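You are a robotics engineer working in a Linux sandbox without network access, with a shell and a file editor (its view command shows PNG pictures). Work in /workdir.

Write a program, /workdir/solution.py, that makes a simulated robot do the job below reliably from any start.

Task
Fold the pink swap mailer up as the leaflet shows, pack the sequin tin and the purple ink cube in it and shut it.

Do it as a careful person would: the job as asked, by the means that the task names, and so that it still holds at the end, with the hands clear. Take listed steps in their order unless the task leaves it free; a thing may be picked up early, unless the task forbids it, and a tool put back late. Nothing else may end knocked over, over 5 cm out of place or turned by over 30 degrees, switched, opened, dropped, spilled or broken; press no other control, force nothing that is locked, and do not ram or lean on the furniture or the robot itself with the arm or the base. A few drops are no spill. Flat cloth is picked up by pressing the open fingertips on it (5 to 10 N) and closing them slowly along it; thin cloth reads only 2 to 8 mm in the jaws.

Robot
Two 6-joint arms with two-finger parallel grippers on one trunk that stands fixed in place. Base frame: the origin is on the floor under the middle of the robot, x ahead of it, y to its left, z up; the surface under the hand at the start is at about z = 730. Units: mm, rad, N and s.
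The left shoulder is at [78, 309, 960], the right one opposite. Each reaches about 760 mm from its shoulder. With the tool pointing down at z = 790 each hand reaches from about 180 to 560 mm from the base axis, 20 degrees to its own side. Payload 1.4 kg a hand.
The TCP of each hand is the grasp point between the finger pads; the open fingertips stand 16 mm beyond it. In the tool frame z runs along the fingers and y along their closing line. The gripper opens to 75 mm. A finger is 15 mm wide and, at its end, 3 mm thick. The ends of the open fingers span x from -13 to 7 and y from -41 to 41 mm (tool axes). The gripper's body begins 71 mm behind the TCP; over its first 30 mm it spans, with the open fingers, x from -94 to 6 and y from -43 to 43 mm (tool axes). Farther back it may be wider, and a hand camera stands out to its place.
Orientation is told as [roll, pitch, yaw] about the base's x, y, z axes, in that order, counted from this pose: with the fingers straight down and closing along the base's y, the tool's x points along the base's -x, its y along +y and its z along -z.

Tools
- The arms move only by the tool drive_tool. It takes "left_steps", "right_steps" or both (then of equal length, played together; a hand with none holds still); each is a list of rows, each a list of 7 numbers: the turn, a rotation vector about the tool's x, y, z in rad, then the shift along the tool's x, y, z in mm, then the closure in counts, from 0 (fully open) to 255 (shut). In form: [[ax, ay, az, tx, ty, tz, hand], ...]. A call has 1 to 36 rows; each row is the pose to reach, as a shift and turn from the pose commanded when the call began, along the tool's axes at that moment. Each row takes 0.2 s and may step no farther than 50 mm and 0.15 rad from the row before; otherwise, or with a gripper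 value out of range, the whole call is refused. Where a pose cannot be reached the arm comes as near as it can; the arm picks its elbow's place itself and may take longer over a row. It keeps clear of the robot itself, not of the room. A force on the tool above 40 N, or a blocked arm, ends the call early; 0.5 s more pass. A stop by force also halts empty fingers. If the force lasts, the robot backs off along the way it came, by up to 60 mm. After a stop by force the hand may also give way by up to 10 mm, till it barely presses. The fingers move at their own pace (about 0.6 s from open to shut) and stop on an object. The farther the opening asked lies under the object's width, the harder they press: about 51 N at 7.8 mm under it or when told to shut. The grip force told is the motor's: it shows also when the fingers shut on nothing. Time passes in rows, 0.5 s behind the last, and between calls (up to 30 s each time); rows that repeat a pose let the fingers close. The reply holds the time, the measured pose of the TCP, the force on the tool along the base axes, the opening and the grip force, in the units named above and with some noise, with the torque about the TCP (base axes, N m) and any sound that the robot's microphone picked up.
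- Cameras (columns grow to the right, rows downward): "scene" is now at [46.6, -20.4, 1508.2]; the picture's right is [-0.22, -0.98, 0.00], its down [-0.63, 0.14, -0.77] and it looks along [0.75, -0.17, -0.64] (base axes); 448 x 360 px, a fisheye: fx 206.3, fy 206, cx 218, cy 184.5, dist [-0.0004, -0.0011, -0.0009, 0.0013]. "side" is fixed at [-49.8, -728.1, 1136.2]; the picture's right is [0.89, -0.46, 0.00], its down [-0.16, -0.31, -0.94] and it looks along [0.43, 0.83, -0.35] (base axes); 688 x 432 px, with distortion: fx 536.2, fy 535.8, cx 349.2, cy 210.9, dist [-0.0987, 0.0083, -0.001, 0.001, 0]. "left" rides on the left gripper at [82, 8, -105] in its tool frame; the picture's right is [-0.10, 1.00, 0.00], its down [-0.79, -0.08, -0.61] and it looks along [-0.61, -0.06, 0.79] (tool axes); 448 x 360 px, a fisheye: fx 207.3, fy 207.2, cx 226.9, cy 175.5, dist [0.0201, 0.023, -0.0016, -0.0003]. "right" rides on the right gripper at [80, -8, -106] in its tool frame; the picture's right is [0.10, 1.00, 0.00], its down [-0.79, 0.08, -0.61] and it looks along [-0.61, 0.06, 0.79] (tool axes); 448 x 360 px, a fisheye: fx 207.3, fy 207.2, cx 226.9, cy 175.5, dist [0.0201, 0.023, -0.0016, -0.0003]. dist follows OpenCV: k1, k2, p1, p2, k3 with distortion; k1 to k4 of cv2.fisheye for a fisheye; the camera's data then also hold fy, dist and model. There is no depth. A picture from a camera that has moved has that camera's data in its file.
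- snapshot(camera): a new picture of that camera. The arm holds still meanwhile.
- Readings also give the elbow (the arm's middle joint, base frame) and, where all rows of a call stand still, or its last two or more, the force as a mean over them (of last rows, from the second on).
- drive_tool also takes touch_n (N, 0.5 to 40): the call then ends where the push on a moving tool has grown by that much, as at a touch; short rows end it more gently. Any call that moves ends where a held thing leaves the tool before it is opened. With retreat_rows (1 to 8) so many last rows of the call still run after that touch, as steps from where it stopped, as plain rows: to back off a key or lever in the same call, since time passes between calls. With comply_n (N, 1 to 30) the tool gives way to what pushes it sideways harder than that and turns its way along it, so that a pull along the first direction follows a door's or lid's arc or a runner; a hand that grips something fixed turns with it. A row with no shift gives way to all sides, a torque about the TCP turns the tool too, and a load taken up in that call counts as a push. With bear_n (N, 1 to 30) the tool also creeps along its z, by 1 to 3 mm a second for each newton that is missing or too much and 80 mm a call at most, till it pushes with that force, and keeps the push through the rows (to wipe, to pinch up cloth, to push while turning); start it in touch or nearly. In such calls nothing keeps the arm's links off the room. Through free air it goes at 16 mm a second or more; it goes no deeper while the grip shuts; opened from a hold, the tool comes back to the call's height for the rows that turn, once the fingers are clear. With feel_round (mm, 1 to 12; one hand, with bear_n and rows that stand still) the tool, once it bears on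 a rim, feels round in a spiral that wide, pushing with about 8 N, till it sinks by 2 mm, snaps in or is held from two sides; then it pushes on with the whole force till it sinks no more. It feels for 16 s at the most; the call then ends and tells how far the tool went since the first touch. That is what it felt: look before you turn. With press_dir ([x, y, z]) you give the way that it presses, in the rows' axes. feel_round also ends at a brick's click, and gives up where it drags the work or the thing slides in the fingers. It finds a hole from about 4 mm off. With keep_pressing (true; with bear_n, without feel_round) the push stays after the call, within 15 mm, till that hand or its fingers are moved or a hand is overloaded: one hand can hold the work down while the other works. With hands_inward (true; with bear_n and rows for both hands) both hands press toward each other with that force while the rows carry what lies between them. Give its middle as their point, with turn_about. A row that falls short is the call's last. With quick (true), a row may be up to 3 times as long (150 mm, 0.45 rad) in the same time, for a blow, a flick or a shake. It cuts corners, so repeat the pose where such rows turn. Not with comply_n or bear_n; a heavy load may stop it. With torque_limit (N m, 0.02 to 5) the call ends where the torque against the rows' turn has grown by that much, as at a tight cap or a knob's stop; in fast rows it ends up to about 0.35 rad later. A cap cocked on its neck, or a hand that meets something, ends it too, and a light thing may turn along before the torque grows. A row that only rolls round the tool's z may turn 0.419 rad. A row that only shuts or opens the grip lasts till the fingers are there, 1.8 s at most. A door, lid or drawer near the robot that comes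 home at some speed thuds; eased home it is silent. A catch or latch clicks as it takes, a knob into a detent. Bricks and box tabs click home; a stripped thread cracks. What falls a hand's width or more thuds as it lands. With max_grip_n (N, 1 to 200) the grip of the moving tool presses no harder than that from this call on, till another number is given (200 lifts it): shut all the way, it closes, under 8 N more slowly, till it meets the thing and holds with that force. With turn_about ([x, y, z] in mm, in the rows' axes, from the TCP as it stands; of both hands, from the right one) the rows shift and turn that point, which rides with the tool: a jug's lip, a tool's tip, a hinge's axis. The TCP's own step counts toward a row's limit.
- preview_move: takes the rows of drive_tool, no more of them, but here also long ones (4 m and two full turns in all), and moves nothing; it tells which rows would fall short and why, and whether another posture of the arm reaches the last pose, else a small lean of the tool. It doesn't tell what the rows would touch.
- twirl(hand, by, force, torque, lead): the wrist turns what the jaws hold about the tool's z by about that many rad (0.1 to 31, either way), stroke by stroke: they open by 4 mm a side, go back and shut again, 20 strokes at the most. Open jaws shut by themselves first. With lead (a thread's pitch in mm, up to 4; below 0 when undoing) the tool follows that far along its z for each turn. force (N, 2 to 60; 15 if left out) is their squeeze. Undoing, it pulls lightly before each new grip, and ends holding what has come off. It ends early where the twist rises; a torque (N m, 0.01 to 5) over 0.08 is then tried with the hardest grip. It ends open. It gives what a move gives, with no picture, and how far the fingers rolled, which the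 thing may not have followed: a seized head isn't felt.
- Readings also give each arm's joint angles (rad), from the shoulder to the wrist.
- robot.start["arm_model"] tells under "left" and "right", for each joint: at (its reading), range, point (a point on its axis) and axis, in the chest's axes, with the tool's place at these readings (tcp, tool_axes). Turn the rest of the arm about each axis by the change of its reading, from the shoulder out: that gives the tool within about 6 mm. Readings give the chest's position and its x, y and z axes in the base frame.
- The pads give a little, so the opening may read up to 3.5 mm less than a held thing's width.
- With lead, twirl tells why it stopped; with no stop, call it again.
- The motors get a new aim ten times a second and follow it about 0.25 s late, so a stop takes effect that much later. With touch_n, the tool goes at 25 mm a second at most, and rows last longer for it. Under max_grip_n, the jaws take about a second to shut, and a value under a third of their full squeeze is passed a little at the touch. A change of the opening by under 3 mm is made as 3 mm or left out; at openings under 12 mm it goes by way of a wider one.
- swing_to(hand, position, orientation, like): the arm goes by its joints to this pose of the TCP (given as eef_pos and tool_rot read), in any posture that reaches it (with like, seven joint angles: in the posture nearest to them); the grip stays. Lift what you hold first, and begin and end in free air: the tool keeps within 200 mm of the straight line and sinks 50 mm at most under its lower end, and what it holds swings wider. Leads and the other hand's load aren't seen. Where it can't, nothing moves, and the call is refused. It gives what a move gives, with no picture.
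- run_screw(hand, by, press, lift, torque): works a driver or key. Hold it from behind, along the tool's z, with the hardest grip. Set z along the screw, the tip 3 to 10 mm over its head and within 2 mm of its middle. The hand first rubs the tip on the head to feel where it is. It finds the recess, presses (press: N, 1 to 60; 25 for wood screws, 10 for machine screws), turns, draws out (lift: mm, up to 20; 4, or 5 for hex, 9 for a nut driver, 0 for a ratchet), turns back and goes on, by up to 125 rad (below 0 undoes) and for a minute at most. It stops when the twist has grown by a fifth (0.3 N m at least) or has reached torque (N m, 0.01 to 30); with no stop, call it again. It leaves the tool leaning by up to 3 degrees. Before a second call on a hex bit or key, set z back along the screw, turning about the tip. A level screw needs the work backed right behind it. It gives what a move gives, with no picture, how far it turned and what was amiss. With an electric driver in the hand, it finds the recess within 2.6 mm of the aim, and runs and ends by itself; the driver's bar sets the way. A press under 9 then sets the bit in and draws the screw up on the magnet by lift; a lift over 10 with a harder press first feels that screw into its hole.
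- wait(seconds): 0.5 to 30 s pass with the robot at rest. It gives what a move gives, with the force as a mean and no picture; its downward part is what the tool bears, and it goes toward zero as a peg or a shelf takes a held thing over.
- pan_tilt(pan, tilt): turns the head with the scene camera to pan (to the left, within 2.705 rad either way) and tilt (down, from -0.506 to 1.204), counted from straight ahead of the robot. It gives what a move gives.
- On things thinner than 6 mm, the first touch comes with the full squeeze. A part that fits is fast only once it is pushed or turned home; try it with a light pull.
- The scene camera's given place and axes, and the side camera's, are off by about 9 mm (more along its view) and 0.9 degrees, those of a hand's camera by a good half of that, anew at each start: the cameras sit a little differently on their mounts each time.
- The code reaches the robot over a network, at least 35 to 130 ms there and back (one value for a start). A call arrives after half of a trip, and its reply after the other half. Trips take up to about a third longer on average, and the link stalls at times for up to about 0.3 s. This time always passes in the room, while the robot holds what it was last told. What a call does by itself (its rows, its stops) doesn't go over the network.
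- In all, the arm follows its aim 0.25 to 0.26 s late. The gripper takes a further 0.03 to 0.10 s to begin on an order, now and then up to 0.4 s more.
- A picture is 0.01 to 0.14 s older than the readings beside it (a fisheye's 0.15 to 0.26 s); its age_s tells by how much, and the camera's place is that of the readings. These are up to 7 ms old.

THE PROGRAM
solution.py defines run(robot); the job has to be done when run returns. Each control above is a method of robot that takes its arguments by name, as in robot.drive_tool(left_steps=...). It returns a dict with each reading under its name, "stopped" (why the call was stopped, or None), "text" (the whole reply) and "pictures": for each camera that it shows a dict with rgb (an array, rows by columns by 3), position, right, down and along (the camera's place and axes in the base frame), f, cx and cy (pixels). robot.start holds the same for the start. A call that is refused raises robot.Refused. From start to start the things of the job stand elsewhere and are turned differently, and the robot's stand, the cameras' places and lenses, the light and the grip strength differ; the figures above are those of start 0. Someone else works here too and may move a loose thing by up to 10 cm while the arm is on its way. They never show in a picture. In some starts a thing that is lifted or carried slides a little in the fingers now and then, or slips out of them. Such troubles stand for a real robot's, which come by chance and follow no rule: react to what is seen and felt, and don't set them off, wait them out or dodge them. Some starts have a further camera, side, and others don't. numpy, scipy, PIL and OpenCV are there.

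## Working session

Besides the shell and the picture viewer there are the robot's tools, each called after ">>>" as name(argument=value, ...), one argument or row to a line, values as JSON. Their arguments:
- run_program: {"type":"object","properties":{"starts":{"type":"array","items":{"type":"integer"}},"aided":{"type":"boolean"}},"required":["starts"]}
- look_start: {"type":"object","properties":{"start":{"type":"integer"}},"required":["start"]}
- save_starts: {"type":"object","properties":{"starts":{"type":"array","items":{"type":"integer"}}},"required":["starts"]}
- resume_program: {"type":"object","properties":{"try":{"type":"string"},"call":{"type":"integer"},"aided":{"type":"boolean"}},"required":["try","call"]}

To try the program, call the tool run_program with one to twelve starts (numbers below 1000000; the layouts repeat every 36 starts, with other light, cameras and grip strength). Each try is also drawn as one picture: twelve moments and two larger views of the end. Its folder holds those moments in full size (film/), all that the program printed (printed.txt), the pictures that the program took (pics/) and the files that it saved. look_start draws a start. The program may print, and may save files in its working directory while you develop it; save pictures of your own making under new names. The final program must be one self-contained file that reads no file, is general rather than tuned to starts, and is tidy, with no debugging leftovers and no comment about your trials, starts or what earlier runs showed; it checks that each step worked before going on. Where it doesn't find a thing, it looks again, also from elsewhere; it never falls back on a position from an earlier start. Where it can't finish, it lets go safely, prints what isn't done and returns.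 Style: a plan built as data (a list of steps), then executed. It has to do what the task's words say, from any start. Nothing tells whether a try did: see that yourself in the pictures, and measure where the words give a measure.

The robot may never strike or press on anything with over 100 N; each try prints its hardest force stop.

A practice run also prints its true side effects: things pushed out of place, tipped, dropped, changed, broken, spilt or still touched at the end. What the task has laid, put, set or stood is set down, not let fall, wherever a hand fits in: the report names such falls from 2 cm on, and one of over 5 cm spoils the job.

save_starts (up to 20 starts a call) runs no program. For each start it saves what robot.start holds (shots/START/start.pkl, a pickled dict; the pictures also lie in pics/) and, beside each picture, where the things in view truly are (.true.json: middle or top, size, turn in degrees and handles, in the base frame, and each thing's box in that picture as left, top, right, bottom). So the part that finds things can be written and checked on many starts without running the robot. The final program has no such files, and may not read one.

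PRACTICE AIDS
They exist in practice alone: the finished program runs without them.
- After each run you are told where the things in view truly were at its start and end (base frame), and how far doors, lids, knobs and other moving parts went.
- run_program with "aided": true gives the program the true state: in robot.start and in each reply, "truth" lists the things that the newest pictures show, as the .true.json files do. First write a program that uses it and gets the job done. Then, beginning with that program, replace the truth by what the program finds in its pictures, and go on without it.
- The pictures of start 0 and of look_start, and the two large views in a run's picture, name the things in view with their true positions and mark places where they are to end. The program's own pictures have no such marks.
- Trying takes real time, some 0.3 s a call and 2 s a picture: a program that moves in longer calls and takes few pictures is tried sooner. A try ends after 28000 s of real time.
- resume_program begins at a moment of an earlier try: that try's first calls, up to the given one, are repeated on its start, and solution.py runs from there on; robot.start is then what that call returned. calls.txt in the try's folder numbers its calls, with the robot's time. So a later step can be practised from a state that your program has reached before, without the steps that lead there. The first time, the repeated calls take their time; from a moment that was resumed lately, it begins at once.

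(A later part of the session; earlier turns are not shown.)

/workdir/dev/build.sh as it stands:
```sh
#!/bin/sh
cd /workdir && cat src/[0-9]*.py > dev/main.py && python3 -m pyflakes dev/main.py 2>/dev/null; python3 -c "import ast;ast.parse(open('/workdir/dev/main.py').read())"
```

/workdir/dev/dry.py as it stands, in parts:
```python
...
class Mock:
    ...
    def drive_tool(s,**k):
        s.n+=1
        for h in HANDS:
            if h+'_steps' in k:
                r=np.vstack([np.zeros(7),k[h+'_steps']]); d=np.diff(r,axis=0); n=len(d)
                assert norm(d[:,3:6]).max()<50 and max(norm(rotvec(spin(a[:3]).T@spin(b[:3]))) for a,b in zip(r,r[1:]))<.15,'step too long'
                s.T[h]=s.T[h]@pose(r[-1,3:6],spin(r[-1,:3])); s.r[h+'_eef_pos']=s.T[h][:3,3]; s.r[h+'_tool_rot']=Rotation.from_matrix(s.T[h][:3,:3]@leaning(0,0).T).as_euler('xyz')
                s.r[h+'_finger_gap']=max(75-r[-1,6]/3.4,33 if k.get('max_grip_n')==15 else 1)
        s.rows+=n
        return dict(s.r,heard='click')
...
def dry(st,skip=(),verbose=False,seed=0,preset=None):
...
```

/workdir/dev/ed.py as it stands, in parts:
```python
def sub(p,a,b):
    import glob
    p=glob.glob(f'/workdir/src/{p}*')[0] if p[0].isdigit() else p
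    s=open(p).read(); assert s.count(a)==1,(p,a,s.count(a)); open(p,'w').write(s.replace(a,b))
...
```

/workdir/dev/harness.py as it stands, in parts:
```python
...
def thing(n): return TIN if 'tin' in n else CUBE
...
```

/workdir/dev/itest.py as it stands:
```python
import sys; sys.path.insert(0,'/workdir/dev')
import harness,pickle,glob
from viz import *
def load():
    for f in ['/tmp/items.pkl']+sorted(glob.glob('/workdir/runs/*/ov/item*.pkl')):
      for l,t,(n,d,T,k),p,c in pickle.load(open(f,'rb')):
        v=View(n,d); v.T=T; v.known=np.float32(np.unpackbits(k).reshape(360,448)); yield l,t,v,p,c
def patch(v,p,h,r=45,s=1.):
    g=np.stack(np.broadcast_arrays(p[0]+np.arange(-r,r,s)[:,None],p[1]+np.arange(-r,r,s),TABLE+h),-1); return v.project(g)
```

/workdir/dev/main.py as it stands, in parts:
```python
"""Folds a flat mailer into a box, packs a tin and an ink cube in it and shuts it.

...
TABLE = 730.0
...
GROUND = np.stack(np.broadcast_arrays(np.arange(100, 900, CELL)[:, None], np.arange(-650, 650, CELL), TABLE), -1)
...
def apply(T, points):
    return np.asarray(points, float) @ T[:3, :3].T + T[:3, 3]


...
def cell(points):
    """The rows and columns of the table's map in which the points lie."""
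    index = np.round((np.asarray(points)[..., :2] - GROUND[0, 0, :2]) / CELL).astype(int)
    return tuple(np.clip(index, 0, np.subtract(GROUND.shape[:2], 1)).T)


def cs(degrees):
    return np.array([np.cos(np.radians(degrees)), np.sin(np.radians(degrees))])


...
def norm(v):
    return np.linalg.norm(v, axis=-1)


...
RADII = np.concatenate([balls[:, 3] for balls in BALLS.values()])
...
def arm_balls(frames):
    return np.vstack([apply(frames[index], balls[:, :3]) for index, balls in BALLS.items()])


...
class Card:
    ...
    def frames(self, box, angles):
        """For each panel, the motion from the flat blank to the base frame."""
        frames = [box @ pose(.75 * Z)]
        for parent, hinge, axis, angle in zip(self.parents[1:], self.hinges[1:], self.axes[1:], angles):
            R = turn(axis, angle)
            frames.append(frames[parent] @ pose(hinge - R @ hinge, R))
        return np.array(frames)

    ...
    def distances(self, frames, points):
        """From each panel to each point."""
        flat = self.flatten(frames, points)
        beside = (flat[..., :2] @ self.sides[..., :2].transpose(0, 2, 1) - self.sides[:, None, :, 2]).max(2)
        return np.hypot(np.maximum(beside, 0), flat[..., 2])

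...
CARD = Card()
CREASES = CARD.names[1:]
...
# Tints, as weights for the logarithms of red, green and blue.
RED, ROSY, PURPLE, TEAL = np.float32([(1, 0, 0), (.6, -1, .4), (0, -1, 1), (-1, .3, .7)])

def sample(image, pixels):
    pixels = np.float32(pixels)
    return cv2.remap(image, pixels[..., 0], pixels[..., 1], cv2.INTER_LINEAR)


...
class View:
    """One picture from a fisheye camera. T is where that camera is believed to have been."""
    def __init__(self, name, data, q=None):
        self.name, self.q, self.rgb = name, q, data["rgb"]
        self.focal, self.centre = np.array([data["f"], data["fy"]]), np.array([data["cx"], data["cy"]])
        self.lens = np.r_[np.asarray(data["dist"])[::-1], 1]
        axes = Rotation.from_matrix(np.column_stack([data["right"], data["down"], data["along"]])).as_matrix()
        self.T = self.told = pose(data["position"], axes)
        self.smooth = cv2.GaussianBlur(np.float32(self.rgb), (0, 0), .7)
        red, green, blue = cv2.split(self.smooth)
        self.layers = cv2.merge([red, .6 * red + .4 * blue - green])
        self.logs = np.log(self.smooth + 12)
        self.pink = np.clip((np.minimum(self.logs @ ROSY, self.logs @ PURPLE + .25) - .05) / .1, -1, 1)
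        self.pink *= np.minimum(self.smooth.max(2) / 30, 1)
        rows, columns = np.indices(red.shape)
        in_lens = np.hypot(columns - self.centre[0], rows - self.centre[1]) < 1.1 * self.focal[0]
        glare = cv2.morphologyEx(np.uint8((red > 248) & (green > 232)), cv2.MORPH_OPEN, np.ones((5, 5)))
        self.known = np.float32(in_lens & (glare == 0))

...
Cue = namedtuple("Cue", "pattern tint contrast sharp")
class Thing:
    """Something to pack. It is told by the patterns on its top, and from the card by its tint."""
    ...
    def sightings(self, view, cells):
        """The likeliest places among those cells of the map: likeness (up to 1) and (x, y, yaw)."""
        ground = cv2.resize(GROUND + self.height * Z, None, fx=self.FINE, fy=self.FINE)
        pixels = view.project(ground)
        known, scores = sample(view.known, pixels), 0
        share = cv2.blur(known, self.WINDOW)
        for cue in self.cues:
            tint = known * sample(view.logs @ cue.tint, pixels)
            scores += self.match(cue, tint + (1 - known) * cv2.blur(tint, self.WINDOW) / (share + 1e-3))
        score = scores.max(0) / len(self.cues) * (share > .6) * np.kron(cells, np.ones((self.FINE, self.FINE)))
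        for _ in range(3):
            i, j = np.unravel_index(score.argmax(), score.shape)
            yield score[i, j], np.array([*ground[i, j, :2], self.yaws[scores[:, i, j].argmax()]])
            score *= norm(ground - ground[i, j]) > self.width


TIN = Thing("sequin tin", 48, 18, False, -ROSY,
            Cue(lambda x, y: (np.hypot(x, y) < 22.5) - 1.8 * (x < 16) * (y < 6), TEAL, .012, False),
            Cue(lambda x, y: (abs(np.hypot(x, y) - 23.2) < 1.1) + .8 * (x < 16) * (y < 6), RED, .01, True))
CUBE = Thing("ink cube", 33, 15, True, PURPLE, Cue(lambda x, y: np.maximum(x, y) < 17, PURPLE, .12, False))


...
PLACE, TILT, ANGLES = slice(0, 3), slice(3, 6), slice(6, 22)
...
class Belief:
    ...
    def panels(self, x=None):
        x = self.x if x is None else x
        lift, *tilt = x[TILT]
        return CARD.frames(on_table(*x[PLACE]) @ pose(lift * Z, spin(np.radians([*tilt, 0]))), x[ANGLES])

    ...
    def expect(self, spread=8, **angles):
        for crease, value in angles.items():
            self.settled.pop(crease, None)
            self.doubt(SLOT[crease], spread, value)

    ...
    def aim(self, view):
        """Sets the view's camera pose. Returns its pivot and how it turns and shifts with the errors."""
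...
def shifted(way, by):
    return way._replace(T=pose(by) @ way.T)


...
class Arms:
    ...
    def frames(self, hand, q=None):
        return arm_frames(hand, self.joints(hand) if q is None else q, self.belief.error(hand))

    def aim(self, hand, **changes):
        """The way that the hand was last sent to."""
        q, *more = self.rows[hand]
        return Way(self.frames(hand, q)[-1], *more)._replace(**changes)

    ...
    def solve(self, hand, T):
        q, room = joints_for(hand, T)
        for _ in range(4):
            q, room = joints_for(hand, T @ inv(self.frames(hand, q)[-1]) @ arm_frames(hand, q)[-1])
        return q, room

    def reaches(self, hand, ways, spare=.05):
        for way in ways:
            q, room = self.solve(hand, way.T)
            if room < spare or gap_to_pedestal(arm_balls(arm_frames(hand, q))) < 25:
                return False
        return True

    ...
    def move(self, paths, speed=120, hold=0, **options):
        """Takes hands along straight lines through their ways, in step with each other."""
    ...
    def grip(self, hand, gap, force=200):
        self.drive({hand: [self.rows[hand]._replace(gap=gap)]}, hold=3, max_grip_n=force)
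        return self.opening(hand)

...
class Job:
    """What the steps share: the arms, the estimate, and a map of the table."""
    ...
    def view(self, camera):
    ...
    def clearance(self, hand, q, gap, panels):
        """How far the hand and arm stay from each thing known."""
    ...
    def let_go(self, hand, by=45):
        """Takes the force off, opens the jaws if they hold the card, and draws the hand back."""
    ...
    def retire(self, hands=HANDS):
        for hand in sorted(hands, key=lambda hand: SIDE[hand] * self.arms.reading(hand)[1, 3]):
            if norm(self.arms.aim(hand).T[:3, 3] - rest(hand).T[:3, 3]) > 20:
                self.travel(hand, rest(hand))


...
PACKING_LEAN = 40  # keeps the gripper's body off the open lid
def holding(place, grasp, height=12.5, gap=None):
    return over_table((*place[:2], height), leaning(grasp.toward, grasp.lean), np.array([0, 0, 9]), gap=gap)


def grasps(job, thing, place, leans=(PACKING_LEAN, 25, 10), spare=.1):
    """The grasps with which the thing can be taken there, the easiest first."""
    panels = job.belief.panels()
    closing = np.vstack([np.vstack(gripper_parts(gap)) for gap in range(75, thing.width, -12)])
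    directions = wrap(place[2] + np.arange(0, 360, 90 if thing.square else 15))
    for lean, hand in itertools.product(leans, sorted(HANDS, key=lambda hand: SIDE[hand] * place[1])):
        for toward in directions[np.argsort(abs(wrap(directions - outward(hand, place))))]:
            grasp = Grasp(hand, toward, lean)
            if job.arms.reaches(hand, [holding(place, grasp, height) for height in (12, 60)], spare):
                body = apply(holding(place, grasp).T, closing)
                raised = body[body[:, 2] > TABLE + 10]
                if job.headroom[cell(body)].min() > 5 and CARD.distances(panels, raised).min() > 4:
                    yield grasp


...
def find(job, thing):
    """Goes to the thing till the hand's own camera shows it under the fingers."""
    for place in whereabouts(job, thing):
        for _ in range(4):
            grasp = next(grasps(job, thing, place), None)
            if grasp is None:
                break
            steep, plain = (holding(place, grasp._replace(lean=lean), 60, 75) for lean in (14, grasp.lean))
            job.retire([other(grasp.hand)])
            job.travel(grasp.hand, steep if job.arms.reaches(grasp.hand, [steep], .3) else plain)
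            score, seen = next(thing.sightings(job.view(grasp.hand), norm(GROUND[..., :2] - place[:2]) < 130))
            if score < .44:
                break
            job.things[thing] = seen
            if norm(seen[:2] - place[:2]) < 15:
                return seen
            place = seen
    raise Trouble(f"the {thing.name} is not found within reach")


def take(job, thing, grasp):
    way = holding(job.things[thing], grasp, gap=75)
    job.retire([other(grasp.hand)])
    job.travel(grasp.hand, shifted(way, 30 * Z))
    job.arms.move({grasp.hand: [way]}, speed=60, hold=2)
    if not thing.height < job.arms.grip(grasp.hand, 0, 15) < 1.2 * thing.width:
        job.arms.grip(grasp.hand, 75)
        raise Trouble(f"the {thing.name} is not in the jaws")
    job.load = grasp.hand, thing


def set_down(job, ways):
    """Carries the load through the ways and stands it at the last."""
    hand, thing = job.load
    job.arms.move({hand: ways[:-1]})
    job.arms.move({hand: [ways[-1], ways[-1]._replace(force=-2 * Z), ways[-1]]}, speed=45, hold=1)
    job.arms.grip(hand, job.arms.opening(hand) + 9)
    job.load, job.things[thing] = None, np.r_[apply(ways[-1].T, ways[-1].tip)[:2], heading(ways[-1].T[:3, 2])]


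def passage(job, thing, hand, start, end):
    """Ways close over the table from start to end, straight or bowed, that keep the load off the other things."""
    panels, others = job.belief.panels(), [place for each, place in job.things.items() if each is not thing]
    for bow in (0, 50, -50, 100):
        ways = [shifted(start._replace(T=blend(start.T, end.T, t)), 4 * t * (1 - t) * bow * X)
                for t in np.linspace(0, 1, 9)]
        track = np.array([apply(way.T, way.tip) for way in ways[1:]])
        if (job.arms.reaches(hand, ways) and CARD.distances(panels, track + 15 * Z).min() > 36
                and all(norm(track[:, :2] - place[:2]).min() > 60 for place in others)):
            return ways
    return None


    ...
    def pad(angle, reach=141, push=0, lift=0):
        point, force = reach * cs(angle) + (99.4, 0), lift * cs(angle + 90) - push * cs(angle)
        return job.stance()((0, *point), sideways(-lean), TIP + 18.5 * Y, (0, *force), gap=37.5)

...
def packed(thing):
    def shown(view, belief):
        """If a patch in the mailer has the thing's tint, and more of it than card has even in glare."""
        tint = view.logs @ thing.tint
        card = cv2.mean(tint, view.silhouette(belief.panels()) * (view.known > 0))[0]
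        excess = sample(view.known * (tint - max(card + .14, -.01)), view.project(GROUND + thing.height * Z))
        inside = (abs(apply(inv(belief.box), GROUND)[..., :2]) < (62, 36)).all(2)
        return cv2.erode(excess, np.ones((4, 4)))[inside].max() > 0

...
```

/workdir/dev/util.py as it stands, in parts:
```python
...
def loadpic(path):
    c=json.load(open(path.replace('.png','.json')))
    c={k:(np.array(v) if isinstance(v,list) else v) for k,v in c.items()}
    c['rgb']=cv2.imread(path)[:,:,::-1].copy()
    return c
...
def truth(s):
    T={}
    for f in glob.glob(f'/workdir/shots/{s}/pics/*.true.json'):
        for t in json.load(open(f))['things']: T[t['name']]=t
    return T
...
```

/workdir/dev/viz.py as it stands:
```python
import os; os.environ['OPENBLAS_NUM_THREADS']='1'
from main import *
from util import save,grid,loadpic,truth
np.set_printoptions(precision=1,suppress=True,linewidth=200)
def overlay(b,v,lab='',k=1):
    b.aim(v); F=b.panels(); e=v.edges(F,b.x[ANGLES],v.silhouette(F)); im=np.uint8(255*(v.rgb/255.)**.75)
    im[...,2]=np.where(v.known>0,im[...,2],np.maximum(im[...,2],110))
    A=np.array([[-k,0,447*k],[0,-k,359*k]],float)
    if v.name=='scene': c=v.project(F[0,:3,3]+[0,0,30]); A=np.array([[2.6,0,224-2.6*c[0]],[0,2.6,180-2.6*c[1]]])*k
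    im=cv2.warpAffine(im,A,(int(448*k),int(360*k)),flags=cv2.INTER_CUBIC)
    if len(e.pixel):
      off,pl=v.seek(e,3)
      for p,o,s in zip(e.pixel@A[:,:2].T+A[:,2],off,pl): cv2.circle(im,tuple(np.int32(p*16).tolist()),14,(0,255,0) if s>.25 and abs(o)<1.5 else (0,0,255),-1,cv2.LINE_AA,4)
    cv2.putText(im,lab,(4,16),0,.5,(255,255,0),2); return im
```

```bash
cd /workdir/dev; cat > /tmp/c1.py <<'E'
import sys; sys.path.insert(0,'/workdir/dev')
from itest import *
from multiprocessing import Pool
D=list(load())
def f(i):
    l,t,v,p,c=D[i]; close=c.sum()<3000
    S=list(t.sightings(v,c))
    tr=[(s,q) for s,q in S if norm(q[:2]-p)<32]; fa=[(s,q) for s,q in S if norm(q[:2]-p)>50]
    def col(q):
        L=sample(v.logs,patch(v,q,t.height,12,1.)); m=np.median(L.reshape(-1,3),0); return m[0]-m[1],m[2]-m[1]
    return i,t.name,close,(tr[0][0],*col(tr[0][1])) if tr else None,(fa[0][0],*col(fa[0][1])) if fa else None,norm(v.T[:2,3]-p)
R=Pool(8).map(f,range(len(D)))
pickle.dump(R,open('/tmp/c1.pkl','wb'))
np.set_printoptions(precision=2)
for n in ('ink cube','sequin tin'):
  for cl in (True,False):
    r=[x for x in R if x[1]==n and x[2]==cl]
    t=np.array([x[3] for x in r if x[3]]); fa=np.array([x[4] for x in r if x[4]])
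    print(n,cl,len(r),len(t)); print(' true',np.sort(t[:,0])[:25],np.median(t[:,0])); print(' r-g',np.percentile(t[:,1],[0,2,10,50,90,100]),'b-g',np.percentile(t[:,2],[0,2,10,50,90,100])); print(' false',np.sort(fa[:,0])[::-1][:15])
E
nproc; time python3 /tmp/c1.py
```

```text
2Traceback (most recent call last):
  File "/tmp/c1.py", line 4, in <module>
    D=list(load())
  File "/workdir/dev/itest.py", line 6, in load
    for l,t,(n,d,T,k),p,c in pickle.load(open(f,'rb')):
                                         ~~~~^^^^^^^^
FileNotFoundError: [Errno 2] No such file or directory: '/tmp/items.pkl'

real	0m0.437s
user	0m0.332s
sys	0m0.074s
```

```bash
cd /workdir/dev; sed -i "s#\['/tmp/items.pkl'\]+##" itest.py; cat > /tmp/c1.py <<'E'
import sys; sys.path.insert(0,'/workdir/dev')
from itest import *
R=[]
for i,(l,t,v,p,c) in enumerate(load()):
    close=c.sum()<3000
    S=list(t.sightings(v,c))
    tr=[(s,q) for s,q in S if norm(q[:2]-p)<32]; fa=[(s,q) for s,q in S if norm(q[:2]-p)>50]
    def col(q):
        L=sample(v.logs,patch(v,q,t.height,12,1.)); m=np.median(L.reshape(-1,3),0); return m[0]-m[1],m[2]-m[1]
    R.append((i,t.name,close,(tr[0][0],*col(tr[0][1])) if tr else None,(fa[0][0],*col(fa[0][1])) if fa else None,norm(v.T[:2,3]-p)))
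pickle.dump(R,open('/tmp/c1.pkl','wb'))
np.set_printoptions(precision=2)
for n in ('ink cube','sequin tin'):
  for cl in (True,False):
    r=[x for x in R if x[1]==n and x[2]==cl]
    t=np.array([x[3] for x in r if x[3]]); fa=np.array([x[4] for x in r if x[4]])
    print(n,cl,len(r),len(t)); print(' true',np.sort(t[:,0])[:25],np.median(t[:,0])); print(' r-g',np.percentile(t[:,1],[0,2,10,50,90,100]),'b-g',np.percentile(t[:,2],[0,2,10,50,90,100])); print(' false',np.sort(fa[:,0])[::-1][:15])
E
time python3 /tmp/c1.py
```

```text
ink cube True 124 124
 true [0.62 0.65 0.65 0.66 0.66 0.67 0.67 0.68 0.68 0.7  0.7  0.71 0.74 0.75 0.76 0.77 0.78 0.79 0.79 0.8  0.81 0.81 0.81 0.81 0.81] 0.8346186280250549
 r-g [0.17 0.25 0.29 0.35 0.39 0.48] b-g [0.2  0.21 0.27 0.41 0.48 0.55]
 false [0.38 0.35 0.35 0.35 0.34 0.33 0.33 0.33 0.33 0.3  0.29 0.29 0.29 0.28 0.27]
ink cube False 186 145
 true [0.31 0.36 0.38 0.39 0.39 0.4  0.4  0.43 0.45 0.46 0.48 0.48 0.49 0.53 0.54 0.54 0.54 0.56 0.57 0.58 0.6  0.6  0.6  0.61 0.61] 0.724531352519989
 r-g [0.01 0.08 0.17 0.22 0.27 0.37] b-g [0.14 0.22 0.25 0.34 0.41 0.45]
 false [0.65 0.61 0.51 0.5  0.48 0.48 0.48 0.48 0.48 0.48 0.48 0.48 0.48 0.47 0.47]
sequin tin True 126 125
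 true [0.44 0.5  0.52 0.53 0.53 0.53 0.53 0.54 0.54 0.56 0.57 0.57 0.57 0.57 0.59 0.59 0.59 0.59 0.6  0.6  0.6  0.6  0.61 0.61 0.61] 0.6654213666915894
 r-g [-0.14 -0.12 -0.1  -0.03  0.04  0.08] b-g [-0.31 -0.25 -0.23 -0.15 -0.08 -0.05]
 false [0.37 0.34 0.34 0.33 0.32 0.32 0.32 0.31 0.3  0.3  0.3  0.3  0.29 0.28 0.28]
sequin tin False 189 137
 true [0.24 0.25 0.25 0.26 0.26 0.26 0.27 0.29 0.29 0.29 0.3  0.31 0.31 0.31 0.31 0.32 0.32 0.33 0.33 0.34 0.34 0.35 0.35 0.35 0.35] 0.43401163816452026
 r-g [-0.21 -0.13 -0.11 -0.06 -0.01  0.05] b-g [-0.19 -0.16 -0.12 -0.09 -0.03 -0.  ]
 false [0.37 0.36 0.35 0.35 0.35 0.34 0.34 0.34 0.34 0.34 0.34 0.34 0.33 0.33 0.33]
real	6m54.474s
user	6m2.343s
sys	0m23.415s
```

```bash
cd /workdir/dev; cat ed.py; grep -h "^.*move set_down" ../runs/*/log.txt | grep -o "g [0-9.]*$" | awk '{print int($2)}' | sort -n | uniq -c | tr '\n' ';'
python3 - <<'E'
import sys; sys.path.insert(0,'/workdir/dev')
from ed import *
sub('45','''            tint = known * sample(view.logs @ cue.tint, pixels)''','''            tint = known * sample(cue.tint(view.logs), pixels)''')
sub('45','''TIN = Thing("sequin tin", 48, 18, False, -ROSY,
            Cue(lambda x, y: (np.hypot(x, y) < 22.5) - 1.8 * (x < 16) * (y < 6), TEAL, .012, False),
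            Cue(lambda x, y: (abs(np.hypot(x, y) - 23.2) < 1.1) + .8 * (x < 16) * (y < 6), RED, .01, True))
CUBE = Thing("ink cube", 33, 15, True, PURPLE, Cue(lambda x, y: np.maximum(x, y) < 17, PURPLE, .12, False))
''','''def shade(weights):
    return lambda logs: logs @ weights


def purple(logs):
    """Both blue and red have to outweigh green."""
    return np.minimum(logs @ BLUISH, logs @ REDDISH + .08).clip(min=-.05)


TIN = Thing("sequin tin", 48, 18, False, shade(-ROSY),
            Cue(lambda x, y: (np.hypot(x, y) < 22.5) - 1.8 * (x < 16) * (y < 6), shade(TEAL), .012, False),
            Cue(lambda x, y: (abs(np.hypot(x, y) - 23.2) < 1.1) + .8 * (x < 16) * (y < 6), shade(RED), .01, True))
CUBE = Thing("ink cube", 33, 15, True, purple, Cue(lambda x, y: np.maximum(x, y) < 17, purple, .1, False))
''')
sub('40','''RED, ROSY, PURPLE, TEAL = np.float32([(1, 0, 0), (.6, -1, .4), (0, -1, 1), (-1, .3, .7)])''','''RED, REDDISH, BLUISH, ROSY, TEAL = np.float32([(1, 0, 0), (1, -1, 0), (0, -1, 1), (.6, -1, .4), (-1, .3, .7)])''')
sub('40','self.logs @ PURPLE','self.logs @ BLUISH')
sub('99','tint = view.logs @ thing.tint','tint = thing.tint(view.logs)')
E
sh build.sh; cat > /tmp/c2.py <<'E'
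import sys; sys.path.insert(0,'/workdir/dev')
from itest import *
import main
G0=GROUND.copy()
def local(t,v,p,r=60):
    i,j=cell(p); main.GROUND=G0[max(i-r//5,0):i+r//5,max(j-r//5,0):j+r//5]
    try: return next(t.sightings(v,norm(main.GROUND[...,:2]-p)<r-28))
    finally: main.GROUND=G0
sq=lambda x,y:np.maximum(x,y)<17
def mk(off,fl,c): return Thing('c',33,15,True,None,Cue(sq,lambda L:np.minimum(L@BLUISH,L@REDDISH+off).clip(min=fl),c,False))
V={'old':mk(9,-9,.12),'a':mk(.08,-.05,.1),'b':mk(.08,-.1,.12),'c':mk(.08,0,.08),'d':mk(.08,-.05,.07),'e':mk(.08,-.15,.12)}
R=pickle.load(open('/tmp/c1.pkl','rb')); out={k:[] for k in V}
for (l,t,v,p,c),r in zip(load(),R):
    if t.name!='ink cube' or not r[3]: continue
    for k,T in V.items(): out[k].append((r[2],local(T,v,p)[0]))
np.set_printoptions(precision=2)
for k,o in out.items():
    o=np.array(o); print(k,'close',np.sort(o[o[:,0]==1,1])[:10],np.median(o[o[:,0]==1,1]).round(2),'far',np.sort(o[o[:,0]==0,1])[:10],np.median(o[o[:,0]==0,1]).round(2))
for n in ('068_left','542_left','498_left','556_left','517_scene'):
    v=View(n[4:],loadpic(f'/workdir/runs/109_start5457/pics/{n}.png'))
    cells=G0[...,1]>450
    for k,T in {**V,'tin':TIN}.items(): print(n,k,[(round(float(s),2),q.round().tolist()) for s,q in T.sightings(v,cells&(G0[...,0]<470))])
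E
time python3 /tmp/c2.py
```

```text
def sub(p,a,b):
    import glob
    p=glob.glob(f'/workdir/src/{p}*')[0] if p[0].isdigit() else p
    s=open(p).read(); assert s.count(a)==1,(p,a,s.count(a)); open(p,'w').write(s.replace(a,b))
def cut(p,a,b,new):
    "replace from a up to (not including) b"
    import glob
    p=glob.glob(f'/workdir/src/{p}*')[0] if p[0].isdigit() else p
    s=open(p).read(); i=s.index(a); j=s.index(b,i+1) if b else len(s); open(p,'w').write(s[:i]+new+s[j:])
    204 32;     12 33;      4 45;    183 46;     15 47;old close [0.62 0.65 0.65 0.66 0.66 0.67 0.67 0.68 0.68 0.7 ] 0.83 far [0.31 0.36 0.38 0.38 0.39 0.4  0.4  0.43 0.45 0.46] 0.72
a close [0.56 0.61 0.61 0.61 0.62 0.63 0.63 0.63 0.64 0.65] 0.82 far [0.32 0.34 0.35 0.39 0.39 0.41 0.41 0.42 0.42 0.45] 0.71
b close [0.56 0.6  0.6  0.61 0.61 0.63 0.63 0.63 0.64 0.64] 0.81 far [0.3  0.31 0.35 0.37 0.37 0.38 0.4  0.4  0.43 0.43] 0.68
c close [0.55 0.61 0.61 0.62 0.62 0.62 0.63 0.63 0.65 0.65] 0.84 far [0.33 0.35 0.35 0.38 0.4  0.42 0.42 0.43 0.44 0.46] 0.73
d close [0.63 0.68 0.68 0.69 0.69 0.7  0.71 0.72 0.72 0.73] 0.88 far [0.38 0.4  0.42 0.45 0.45 0.49 0.49 0.49 0.5  0.5 ] 0.8
e close [0.6  0.63 0.63 0.63 0.63 0.65 0.66 0.66 0.67 0.67] 0.82 far [0.3  0.31 0.36 0.37 0.38 0.39 0.4  0.4  0.43 0.45] 0.69
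068_left old [(0.57, [422.0, 645.0, 18.0]), (0.55, [431.0, 532.0, 0.0]), (0.19, [361.0, 554.0, 6.0])]
068_left a [(0.09, [421.0, 645.0, 36.0]), (0.06, [431.0, 533.0, 0.0]), (0.02, [374.0, 497.0, 0.0])]
068_left b [(0.14, [422.0, 645.0, 18.0]), (0.09, [431.0, 533.0, 0.0]), (0.03, [374.0, 497.0, 0.0])]
068_left c [(0.05, [421.0, 645.0, 36.0]), (0.03, [431.0, 533.0, 0.0]), (0.02, [376.0, 494.0, 0.0])]
068_left d [(0.13, [421.0, 645.0, 36.0]), (0.08, [431.0, 533.0, 0.0]), (0.03, [374.0, 497.0, 0.0])]
068_left e [(0.24, [422.0, 645.0, 18.0]), (0.14, [431.0, 532.0, 0.0]), (0.04, [374.0, 497.0, 0.0])]
068_left tin [(0.46, [418.0, 645.0, 0.0]), (0.29, [358.0, 579.0, 156.0]), (0.27, [429.0, 551.0, 0.0])]
542_left old [(0.48, [419.0, 541.0, 0.0]), (0.23, [344.0, 501.0, 0.0]), (0.2, [366.0, 562.0, 54.0])]
542_left a [(0.1, [354.0, 504.0, 0.0]), (0.05, [418.0, 537.0, 0.0]), (0.02, [467.0, 586.0, 42.0])]
542_left b [(0.13, [354.0, 504.0, 0.0]), (0.09, [418.0, 537.0, 0.0]), (0.04, [467.0, 586.0, 42.0])]
542_left c [(0.06, [354.0, 504.0, 0.0]), (0.03, [418.0, 536.0, 0.0]), (0.01, [467.0, 584.0, 42.0])]
542_left d [(0.13, [354.0, 504.0, 0.0]), (0.07, [418.0, 537.0, 0.0]), (0.03, [467.0, 586.0, 42.0])]
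542_left e [(0.17, [354.0, 506.0, 0.0]), (0.15, [418.0, 536.0, 0.0]), (0.06, [467.0, 586.0, 42.0])]
542_left tin [(0.31, [421.0, 523.0, 12.0]), (0.27, [342.0, 581.0, 168.0]), (0.24, [332.0, 469.0, 0.0])]
498_left old [(0.67, [419.0, 645.0, 0.0]), (0.56, [428.0, 533.0, 0.0]), (0.24, [364.0, 498.0, 0.0])]
498_left a [(0.15, [419.0, 645.0, 0.0]), (0.08, [366.0, 507.0, 0.0]), (0.07, [428.0, 533.0, 0.0])]
498_left b [(0.22, [419.0, 645.0, 0.0]), (0.11, [364.0, 507.0, 0.0]), (0.1, [428.0, 533.0, 0.0])]
498_left c [(0.09, [419.0, 645.0, 0.0]), (0.04, [351.0, 496.0, 0.0]), (0.04, [428.0, 534.0, 0.0])]
498_left d [(0.21, [419.0, 645.0, 0.0]), (0.11, [366.0, 507.0, 0.0]), (0.1, [428.0, 533.0, 0.0])]
498_left e [(0.33, [419.0, 645.0, 0.0]), (0.17, [428.0, 533.0, 0.0]), (0.17, [364.0, 506.0, 0.0])]
498_left tin [(0.33, [417.0, 624.0, 0.0]), (0.31, [354.0, 576.0, 108.0]), (0.27, [424.0, 519.0, 168.0])]
556_left old [(0.33, [467.0, 594.0, 12.0]), (0.23, [341.0, 506.0, 0.0]), (0.18, [354.0, 558.0, 48.0])]
556_left a [(0.1, [466.0, 594.0, 0.0]), (0.06, [342.0, 504.0, 0.0]), (0.0, [188.0, 573.0, 12.0])]
556_left b [(0.15, [467.0, 594.0, 0.0]), (0.09, [342.0, 506.0, 0.0]), (0.0, [188.0, 573.0, 12.0])]
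556_left c [(0.05, [466.0, 594.0, 0.0]), (0.03, [341.0, 504.0, 0.0]), (0.0, [467.0, 512.0, 78.0])]
556_left d [(0.14, [466.0, 594.0, 0.0]), (0.08, [342.0, 504.0, 0.0]), (0.0, [188.0, 573.0, 12.0])]
556_left e [(0.22, [467.0, 594.0, 6.0]), (0.15, [342.0, 506.0, 0.0]), (0.03, [271.0, 524.0, 0.0])]
556_left tin [(0.33, [467.0, 571.0, 0.0]), (0.27, [332.0, 583.0, 108.0]), (0.27, [339.0, 645.0, 84.0])]
517_scene old [(0.38, [386.0, 645.0, 42.0]), (0.3, [438.0, 511.0, 72.0]), (0.28, [416.0, 571.0, 24.0])]
517_scene a [(0.11, [422.0, 572.0, 12.0]), (0.04, [438.0, 604.0, 24.0]), (0.01, [451.0, 517.0, 60.0])]
517_scene b [(0.18, [419.0, 572.0, 0.0]), (0.12, [437.0, 606.0, 24.0]), (0.1, [446.0, 512.0, 60.0])]
517_scene c [(0.04, [421.0, 569.0, 0.0]), (0.0, [419.0, 622.0, 66.0]), (0.0, [417.0, 516.0, 24.0])]
517_scene d [(0.16, [422.0, 572.0, 12.0]), (0.06, [438.0, 604.0, 24.0]), (0.01, [451.0, 517.0, 60.0])]
517_scene e [(0.22, [417.0, 572.0, 0.0]), (0.21, [384.0, 645.0, 42.0]), (0.18, [441.0, 509.0, 60.0])]
517_scene tin [(0.19, [377.0, 645.0, 0.0]), (0.18, [407.0, 581.0, 60.0]), (0.16, [267.0, 566.0, 84.0])]
real	0m48.855s
user	0m46.275s
sys	0m1.953s
```

```bash
cd /workdir/dev; cat > /tmp/c3.py <<'E'
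import sys; sys.path.insert(0,'/workdir/dev')
from viz import *
import main,json,glob
main.GROUND=GROUND+(0,200,0)
for n in ('068_left','542_left','498_left','556_left'):
    v=View(n[4:],loadpic(f'/workdir/runs/109_start5457/pics/{n}.png'))
    cells=(main.GROUND[...,1]>450)&(main.GROUND[...,1]<800)&(GROUND[...,0]<470)
    print(n,[(round(float(s),2),q.round().tolist()) for s,q in TIN.sightings(v,cells)])
for st in range(36):
    T=truth(st); print(st,[(n[:18],*np.round(t.get('centre',t.get('top'))[:2]).astype(int).tolist()) for n,t in T.items() if 'mailer' not in n and n not in('sequin tin','purple ink cube') and abs(t.get('centre',t.get('top'))[1])<640][:4])
E
python3 /tmp/c3.py
```

```text
068_left [(0.36, [419.0, 622.0, 0.0]), (0.29, [358.0, 579.0, 156.0]), (0.27, [429.0, 551.0, 0.0])]
542_left [(0.31, [421.0, 523.0, 12.0]), (0.27, [342.0, 581.0, 168.0]), (0.24, [328.0, 642.0, 120.0])]
498_left [(0.36, [417.0, 624.0, 0.0]), (0.31, [354.0, 576.0, 108.0]), (0.27, [424.0, 519.0, 168.0])]
556_left [(0.33, [467.0, 571.0, 0.0]), (0.32, [451.0, 666.0, 36.0]), (0.27, [332.0, 583.0, 108.0])]
0 [('teal pennant', 282, 485), ('purple pennant', 352, 460), ('yellow pennant', 352, 535), ('pink pennant', 282, 585)]
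1 []
2 [('teal pennant', 332, 485), ('pink pennant', 332, 585), ('purple pennant', 402, 460)]
3 []
4 [('pink pennant', 382, 535), ('teal pennant', 382, 435), ('yellow pennant', 452, 485), ('purple pennant', 452, 410)]
5 []
6 [('teal pennant', 332, 535), ('purple pennant', 402, 510), ('yellow pennant', 402, 585), ('pink pennant', 332, 635)]
7 []
8 []
9 []
10 [('teal pennant', 382, 635), ('purple pennant', 452, 610), ('letter r sticker', 522, 635)]
11 [('purple pennant', 352, 460), ('letter r sticker', 422, 485), ('yellow pennant', 352, 535), ('beige release boar', 387, 532)]
12 []
13 [('teal pennant', 332, 485), ('pink pennant', 332, 585), ('purple pennant', 402, 460)]
14 [('teal pennant', 382, 485), ('purple pennant', 452, 460), ('pink pennant', 382, 585), ('yellow pennant', 452, 535)]
15 [('pink pennant', 332, 535), ('yellow pennant', 402, 485), ('teal pennant', 332, 435), ('purple pennant', 402, 410)]
16 [('teal pennant', 332, 635), ('purple pennant', 402, 610), ('letter r sticker', 472, 635), ('letter t sticker', 542, 610)]
17 []
18 [('teal pennant', 332, 635), ('purple pennant', 402, 610)]
19 []
20 []
21 []
22 []
23 [('teal pennant', 382, 585), ('purple pennant', 452, 560), ('yellow pennant', 452, 635), ('letter r sticker', 522, 585)]
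24 []
25 []
26 [('purple pennant', 402, 410), ('teal pennant', 332, 435), ('yellow pennant', 402, 485), ('beige release boar', 437, 482)]
27 [('teal pennant', 482, 485), ('pink pennant', 482, 585), ('purple pennant', 552, 460), ('yellow pennant', 552, 535)]
28 []
29 []
30 [('teal pennant', 332, 535), ('pink pennant', 332, 635), ('purple pennant', 402, 510), ('yellow pennant', 402, 585)]
31 [('teal pennant', 382, 535), ('purple pennant', 452, 510), ('pink pennant', 382, 635), ('yellow pennant', 452, 585)]
32 [('teal pennant', 432, 485), ('pink pennant', 432, 585), ('purple pennant', 502, 460), ('yellow pennant', 502, 535)]
33 []
34 []
35 []
```

```bash
cd /workdir/dev; python3 - <<'E'
import sys; sys.path.insert(0,'/workdir/dev')
from ed import *
sub('45','''        score = scores.max(0) / len(self.cues) * (share > .6) * np.kron(cells, np.ones((self.FINE, self.FINE)))
''','''        off_rim = np.pad(cells[5:-5, 5:-5], 5)
        score = scores.max(0) / len(self.cues) * (share > .6) * np.kron(off_rim, np.ones((self.FINE, self.FINE)))
''')
sub('45','purple, .1, False','purple, .09, False')
sub('82','leans=(PACKING_LEAN, 25, 10)','leans=(PACKING_LEAN, 25, 10, -20, -33)')
sub('82','''    if not thing.height < job.arms.grip(grasp.hand, 0, 15) < 1.2 * thing.width:''','''    if not .8 < job.arms.grip(grasp.hand, 0, 15) / thing.width < 1.2:''')
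E
sh build.sh; cat > edge.py <<'E'
"""things near the pedestal or far out: kinematic"""
import sys; sys.path.insert(0,'/workdir/dev')
from dry import *
import io,contextlib
def case(thing,x,y,yaw,step):
    def preset(job):
        b=job.belief; job.bench=np.array([400,-8,3.]); job.station=np.array([445,0,-96.])
        if step>20:
            b.x[PLACE]=job.station
            b.expect(**{c:89 for c in CREASES}); b.expect(lid=-12,tuck=78,left_wing=92,right_wing=92)
            job.things={TIN:np.array([330,-330,0.]),CUBE:np.array([400,330,0.])}
            if thing is CUBE: job.things[TIN]=np.r_[apply(b.box,(25,-4,0))[:2],0]
        job.things[thing]=np.array([x,y,yaw],float)
    o=io.StringIO()
    with contextlib.redirect_stdout(o): dry(21,skip=[k for k in range(30) if k!=step],seed=1,preset=preset)
    s=o.getvalue()
    if s and 'v' in sys.argv: print(x,y,yaw,s)
    return '.' if not s else 'f' if 'not found' in s else 'p' if 'no free place' in s else 'w' if 'free way' in s else 't' if 'be taken' in s else '?'
if __name__=='__main__':
  for x in eval(sys.argv[1]):
    print(x,' | '.join(' '.join(''.join(case(t,x,sg*y,yaw,st) for yaw in yaws) for y in (150,230,304,400)) for t,sg,st,yaws in ((CUBE,1,4,(0,27,55)),(CUBE,1,24,(0,27,55)),(TIN,-1,5,[0]),(TIN,-1,23,[0]))),flush=True)
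E
time timeout 550 python3 edge.py "(214,235)"
```

```text
214 ... ... ... ... | w.w w.w w.w ... | ? . . . | ? ? ? ?
235 ... ... ... ... | ... ... ... ... | ? . . . | ? ? ? ?
real	0m53.917s
user	0m50.072s
sys	0m0.304s
```

```bash
cd /workdir/dev; timeout 550 python3 edge.py "(214,)" v | cut -c1-250; sed -n '/^def crease_front/,/^def crease_back/p' ../src/84_walls.py | head -5; grep -n "job.things" ../src/8[0468]*.py
```

```text
214 150 0 21 FAIL 24 pack the ink cube there is no free way for the left hand {'l': (0.1, 3), 'ped': 38, 'arms': 171, 'r': (0.27, 3)} ['pack:1667', 'first:32']

214 150 55 21 FAIL 24 pack the ink cube there is no free way for the left hand {'l': (0.1, 3), 'ped': 49, 'arms': 171, 'r': (0.27, 3)} ['pack:1667', 'first:32']

214 230 0 21 FAIL 24 pack the ink cube there is no free way for the left hand {'l': (0.1, 3), 'ped': 38, 'arms': 171, 'r': (0.27, 3)} ['pack:1667', 'first:32']

214 230 55 21 FAIL 24 pack the ink cube there is no free way for the left hand {'l': (0.1, 3), 'ped': 48, 'arms': 171, 'r': (0.27, 3)} ['pack:1667', 'first:32']

214 304 0 21 FAIL 24 pack the ink cube there is no free way for the left hand {'l': (0.1, 3), 'ped': 38, 'arms': 171, 'r': (0.27, 3)} ['pack:1667', 'first:32']

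214 304 55 21 FAIL 24 pack the ink cube there is no free way for the left hand {'l': (0.1, 3), 'ped': 46, 'arms': 171, 'r': (0.27, 3)} ['pack:1667', 'first:32']

214 -150 0 21 FAIL 5 stand the sequin tin aside the sequin tin is not in the jaws {'l': (0.1, 3), 'ped': 34, 'arms': 171, 'r': (0.27, 3)} ['put_aside:1298', 'move_to_clear:1287']

214 -150 0 21 FAIL 23 pack the sequin tin the sequin tin is not in the jaws {'l': (0.1, 3), 'ped': 34, 'arms': 171, 'r': (0.27, 3)} ['pack:1666', 'move_to_clear:1287']

214 -230 0 21 FAIL 23 pack the sequin tin the sequin tin is not in the jaws {'l': (0.1, 3), 'ped': 32, 'arms': 171, 'r': (0.27, 3)} ['pack:1666', 'move_to_clear:1287']

214 -304 0 21 FAIL 23 pack the sequin tin the sequin tin is not in the jaws {'l': (0.1, 3), 'ped': 30, 'arms': 171, 'r': (0.27, 3)} ['pack:1666', 'move_to_clear:1287']

214 -400 0 21 FAIL 23 pack the sequin tin the sequin tin is not in the jaws {'l': (0.1, 3), 'ped': 30, 'arms': 171, 'r': (0.27, 3)} ['pack:1666', 'move_to_clear:1287']

214 ... ... ... ... | w.w w.w w.w ... | ? . . . | ? ? ? ?
def crease_front(job):
    """Tilts the whole blank up by its tuck while the front wall is held down."""
    take_tuck(job)
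    at = job.stance()
    hold_down(job, -70)
```

```bash
cd /workdir/dev; sed -i "s/3.4,33 if/3.4,39 if/" dry.py; python3 - <<'E'
import sys; sys.path.insert(0,'/workdir/dev')
from ed import *
sub('82','''    set_down(job, ways)
    job.let_go(grasp.hand)
''','''    set_down(job, ways)
    job.let_go(grasp.hand)
    job.retire()
''')
E
sh build.sh; time timeout 570 python3 edge.py "(205,214,225,240)" v | cut -c1-250
```

```text
205 150 0 21 FAIL 24 pack the ink cube there is no free way for the left hand {'l': (0.1, 3), 'ped': 31, 'arms': 171, 'r': (0.27, 3)} ['pack:1667', 'move_to_clear:1290']

205 150 55 21 FAIL 24 pack the ink cube there is no free way for the left hand {'l': (0.1, 3), 'ped': 40, 'arms': 171, 'r': (0.27, 3)} ['pack:1667', 'move_to_clear:1290']

205 230 0 21 FAIL 24 pack the ink cube there is no free way for the left hand {'l': (0.1, 3), 'ped': 31, 'arms': 171, 'r': (0.27, 3)} ['pack:1667', 'move_to_clear:1290']

205 230 55 21 FAIL 24 pack the ink cube there is no free way for the left hand {'l': (0.1, 3), 'ped': 38, 'arms': 171, 'r': (0.27, 3)} ['pack:1667', 'move_to_clear:1290']

205 304 0 21 FAIL 24 pack the ink cube there is no free way for the left hand {'l': (0.1, 3), 'ped': 30, 'arms': 171, 'r': (0.27, 3)} ['pack:1667', 'move_to_clear:1290']

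205 304 55 21 FAIL 24 pack the ink cube there is no free way for the left hand {'l': (0.1, 3), 'ped': 37, 'arms': 171, 'r': (0.27, 3)} ['pack:1667', 'move_to_clear:1290']

205 -304 0 21 FAIL 5 stand the sequin tin aside the sequin tin is not found within reach {'l': (0.1, 3), 'ped': 95, 'arms': 171, 'r': (0.18, 3)} ['put_aside:1298', 'find:1233']

205 -400 0 21 FAIL 5 stand the sequin tin aside the sequin tin is not found within reach {'l': (0.1, 3), 'ped': 95, 'arms': 171, 'r': (0.18, 3)} ['put_aside:1298', 'find:1233']

205 -304 0 21 FAIL 23 pack the sequin tin the sequin tin is not found within reach {'l': (0.1, 3), 'ped': 95, 'arms': 171, 'r': (0.18, 3)} ['pack:1665', 'fetches:1657']

205 -400 0 21 FAIL 23 pack the sequin tin the sequin tin is not found within reach {'l': (0.1, 3), 'ped': 95, 'arms': 171, 'r': (0.18, 3)} ['pack:1665', 'fetches:1657']

205 ... ... ... ... | w.w w.w w.w ... | . . f f | . . f f
214 150 0 21 FAIL 24 pack the ink cube there is no free way for the left hand {'l': (0.1, 3), 'ped': 38, 'arms': 171, 'r': (0.27, 3)} ['pack:1667', 'move_to_clear:1290']

214 150 55 21 FAIL 24 pack the ink cube there is no free way for the left hand {'l': (0.1, 3), 'ped': 49, 'arms': 171, 'r': (0.27, 3)} ['pack:1667', 'move_to_clear:1290']

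214 230 0 21 FAIL 24 pack the ink cube there is no free way for the left hand {'l': (0.1, 3), 'ped': 38, 'arms': 171, 'r': (0.27, 3)} ['pack:1667', 'move_to_clear:1290']

214 230 55 21 FAIL 24 pack the ink cube there is no free way for the left hand {'l': (0.1, 3), 'ped': 48, 'arms': 171, 'r': (0.27, 3)} ['pack:1667', 'move_to_clear:1290']

214 304 0 21 FAIL 24 pack the ink cube there is no free way for the left hand {'l': (0.1, 3), 'ped': 38, 'arms': 171, 'r': (0.27, 3)} ['pack:1667', 'move_to_clear:1290']

214 304 55 21 FAIL 24 pack the ink cube there is no free way for the left hand {'l': (0.1, 3), 'ped': 46, 'arms': 171, 'r': (0.27, 3)} ['pack:1667', 'move_to_clear:1290']

214 ... ... ... ... | w.w w.w w.w ... | . . . . | . . . .
225 150 0 21 FAIL 24 pack the ink cube there is no free way for the left hand {'l': (0.1, 3), 'ped': 48, 'arms': 171, 'r': (0.27, 3)} ['pack:1667', 'move_to_clear:1290']

225 230 0 21 FAIL 24 pack the ink cube there is no free way for the left hand {'l': (0.1, 3), 'ped': 48, 'arms': 171, 'r': (0.27, 3)} ['pack:1667', 'move_to_clear:1290']

225 304 0 21 FAIL 24 pack the ink cube there is no free way for the left hand {'l': (0.1, 3), 'ped': 48, 'arms': 171, 'r': (0.27, 3)} ['pack:1667', 'move_to_clear:1290']

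225 ... ... ... ... | w.. w.. w.. ... | . . . . | . . . .
240 ... ... ... ... | ... ... ... ... | . . . . | . . . .
real	2m2.820s
user	1m51.742s
sys	0m0.539s
```

```bash
cd /workdir/dev; cat > /tmp/e2.py <<'E'
import sys; sys.path.insert(0,'/workdir/dev')
from edge import *
t0=Job.travel; lg=Job.let_go; sd=main.set_down
def pr(*a): print(*a,file=sys.stderr)
np.set_printoptions(precision=2)
def travel(job,hand,way):
    try: t0(job,hand,way)
    except Trouble:
        q=job.arms.rows[hand].q; h=job.arms.aim(hand); pr('stuck',q,h.T[:3,3],h.T[:3,2],h.gap,job.clearance(hand,q,h.gap,job.belief.panels()),list(job.things.values())); raise
def set_down(job,ways):
    sd(job,ways); pr('down',job.arms.rows['left'].q,ways[-1].T[:3,3],ways[-1].T[:3,2])
Job.travel=travel; main.set_down=set_down
for yaw in (0,27,55): print(case(CUBE,214,304,yaw,24))
E
python3 /tmp/e2.py
```

```text
w
.
wdown [-0.5   1.1   1.34  0.93 -0.53  1.28] [459.16 225.17 750.05] [ 0.09  0.54 -0.84]
stuck [-0.55  1.06  1.26  1.08 -0.52  1.22] [454.93 201.03 787.79] [ 0.09  0.54 -0.84] 10.0 [ 50.19 186.55  72.23  28.19 -10.39  86.51 375.09 379.26] [array([438.41, -24.44,   0.  ]), array([460.  , 230.  ,  80.07])]
down [-0.43  0.98  1.47  0.82 -0.33  1.39] [459.47 226.97 750.96] [ 0.06  0.34 -0.94]
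down [-0.71  0.76  1.91 -0.11 -0.35 -0.39] [438.2   28.87 750.89] [ 0.64 -0.07 -0.77]
down [-0.5   1.1   1.34  0.93 -0.53  1.28] [459.16 225.17 750.05] [ 0.09  0.54 -0.84]
stuck [-0.55  1.06  1.26  1.08 -0.52  1.22] [454.93 201.03 787.79] [ 0.09  0.54 -0.84] 10.0 [ 50.19 186.55  72.23  28.19 -10.39  86.51 375.09 379.26] [array([438.41, -24.44,   0.  ]), array([460.  , 230.  ,  80.07])]
```

```bash
cd /workdir/dev; (timeout 280 python3 near.py cube > /tmp/near_cube0.txt & timeout 280 python3 near.py tin > /tmp/near_tin0.txt; wait); cat /tmp/near_*0.txt; python3 - <<'E'
import sys; sys.path.insert(0,'/workdir/dev')
from ed import *
sub('82','''    set_down(job, ways)
    job.let_go(grasp.hand)
''','''    set_down(job, ways)
    job.arms.move({grasp.hand: [shifted(ways[-1], 45 * Z)]})
''')
sub('82','''def grasps(''','''def has_room(job, hand, ways, spare=.05):
    """If the hand reaches the ways, with all that lies behind its fingers clear of the mailer."""
    def gap(way):
        balls = arm_balls(job.arms.frames(hand, job.arms.solve(hand, way.T)[0]))
        return (CARD.distances(job.belief.panels(), balls[3:]) - RADII[3:]).min()

    return job.arms.reaches(hand, ways, spare) and min(map(gap, ways)) > 5


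def grasps(''')
sub('82','''if job.arms.reaches(hand, [holding(place, grasp, height) for height in (12, 60)], spare):''','''if has_room(job, hand, [holding(place, grasp, height) for height in (12, 60)], spare):''')
sub('82','''        if (job.arms.reaches(hand, ways) and CARD''','''        if (has_room(job, hand, ways) and CARD''')
sub('82','''steep if job.arms.reaches(grasp.hand, [steep], .3) else plain''','''steep if has_room(job, grasp.hand, [steep], .3) else plain''')
E
sh build.sh
```

```text
ink cube -6 ...... | ...... | ...... | ...... front ......
ink cube 16 ...... | ...... | ...... | ...... front ......
ink cube 39 ...... | ...... | ...... | ...... front ......
ink cube 62 ...... | ...... | ...... | ...... front ......
sequin tin 0 ...... | ...... | ...... | ...... front ......
```

```bash
cd /workdir/dev; ((timeout 560 python3 near.py cube; timeout 200 python3 near.py tin) > /tmp/near1.txt & timeout 570 python3 edge.py "(205,214,225,240)" v | cut -c1-250; wait); cat /tmp/near1.txt
```

```text
205 -304 0 21 FAIL 5 stand the sequin tin aside the sequin tin is not found within reach {'l': (0.1, 3), 'ped': 95, 'arms': 171, 'r': (0.18, 3)} ['put_aside:1307', 'find:1242']

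205 -400 0 21 FAIL 5 stand the sequin tin aside the sequin tin is not found within reach {'l': (0.1, 3), 'ped': 95, 'arms': 171, 'r': (0.18, 3)} ['put_aside:1307', 'find:1242']

205 -304 0 21 FAIL 23 pack the sequin tin the sequin tin is not found within reach {'l': (0.1, 3), 'ped': 95, 'arms': 171, 'r': (0.18, 3)} ['pack:1674', 'fetches:1666']

205 -400 0 21 FAIL 23 pack the sequin tin the sequin tin is not found within reach {'l': (0.1, 3), 'ped': 95, 'arms': 171, 'r': (0.18, 3)} ['pack:1674', 'fetches:1666']

205 ... ... ... ... | ... ... ... ... | . . f f | . . f f
214 ... ... ... ... | ... ... ... ... | . . . . | . . . .
225 ... ... ... ... | ... ... ... ... | . . . . | . . . .
240 ... ... ... ... | ... ... ... ... | . . . . | . . . .
ink cube -6 ...... | ...... | ...... | ...... front ......
ink cube 16 ...... | ...... | ...... | ...... front ......
ink cube 39 ...... | ...... | ...... | ...... front ......
ink cube 62 ...... | ...... | ...... | ...... front ...p..
sequin tin 0 ...... | ...... | ...... | ...... front ......
```

```bash
cd /workdir/dev; cat > moved.py <<'E'
"""things displaced by 100 mm from their start: kinematic"""
import sys; sys.path.insert(0,'/workdir/dev')
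from dry import *
import io,contextlib
def case(st,thing,ang):
    keep={}
    def p1(job):
        job.things[thing][:2]+=95*cs(ang); job.things[thing][0]=max(job.things[thing][0],212); keep['job']=job; keep['p']=job.things[thing].copy()
        keep['bad']=CARD.distances(job.belief.panels(),np.array([[*keep['p'][:2],TABLE]])).min()<thing.width/2 or job.headroom[cell(keep['p'])]<25
    def p2(job):
        j=keep['job']; b=job.belief; job.bench=j.bench; job.station=np.array([max(j.station[0],445),0,-96.]); b.x[PLACE]=job.station
        b.expect(**{c:89 for c in CREASES}); b.expect(lid=-12,tuck=78,left_wing=92,right_wing=92); job.things=j.things
    o=io.StringIO()
    with contextlib.redirect_stdout(o):
        dry(st,skip=[k for k in range(30) if k not in(3,4,5)],seed=1,preset=p1)
        if keep['bad']: return '-'
        if not o.getvalue(): dry(st,skip=[k for k in range(30) if k not in(23,24)],seed=1,preset=p2)
    s=o.getvalue()
    if s: print(thing.name,keep['p'],s[:90])
    return 'X' if s else '.'
for st in eval(sys.argv[1]): print(st,*[''.join(case(st,t,a+st*7) for a in range(0,360,90)) for t in (TIN,CUBE)],flush=True)
E
(timeout 3000 python3 moved.py "range(0,18)" > /tmp/mv0.txt 2>&1 & timeout 3000 python3 moved.py "range(18,36)" > /tmp/mv1.txt 2>&1; wait); cat /tmp/mv0.txt /tmp/mv1.txt
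```

```text
0 .... ...-
1 .... ....
2 .... ...-
3 .... ..--
4 .--. ....
5 .-.. ....
6 -... ....
7 .-.. ....
8 .-.. ..-.
9 -... ..-.
10 .... ....
11 .... .--.
sequin tin [ 212.  -302.1  -10. ] 12 FAIL 5 stand the sequin tin aside the sequin tin is not found within reach {'l': (0.17,
12 -X.. ..-.
13 .... ....
14 .... ..-.
15 -... ..-.
16 -... ....
17 .... ....
18 .... .-..
19 .... ..-.
20 .... ....
21 ...- ....
22 .... ....
23 ...- ..-.
sequin tin [ 727.9 -389.8  170. ] 24 FAIL 5 stand the sequin tin aside the sequin tin is not found within reach {'l': (0.04,
24 -.X. ....
25 ...- ....
26 .... .-..
27 .... .-..
28 .... ....
29 ...- ....
30 ...- ....
31 ..-- ....
32 ..-. ....
33 ..-. ....
34 .... ....
35 ..-. .-..
```

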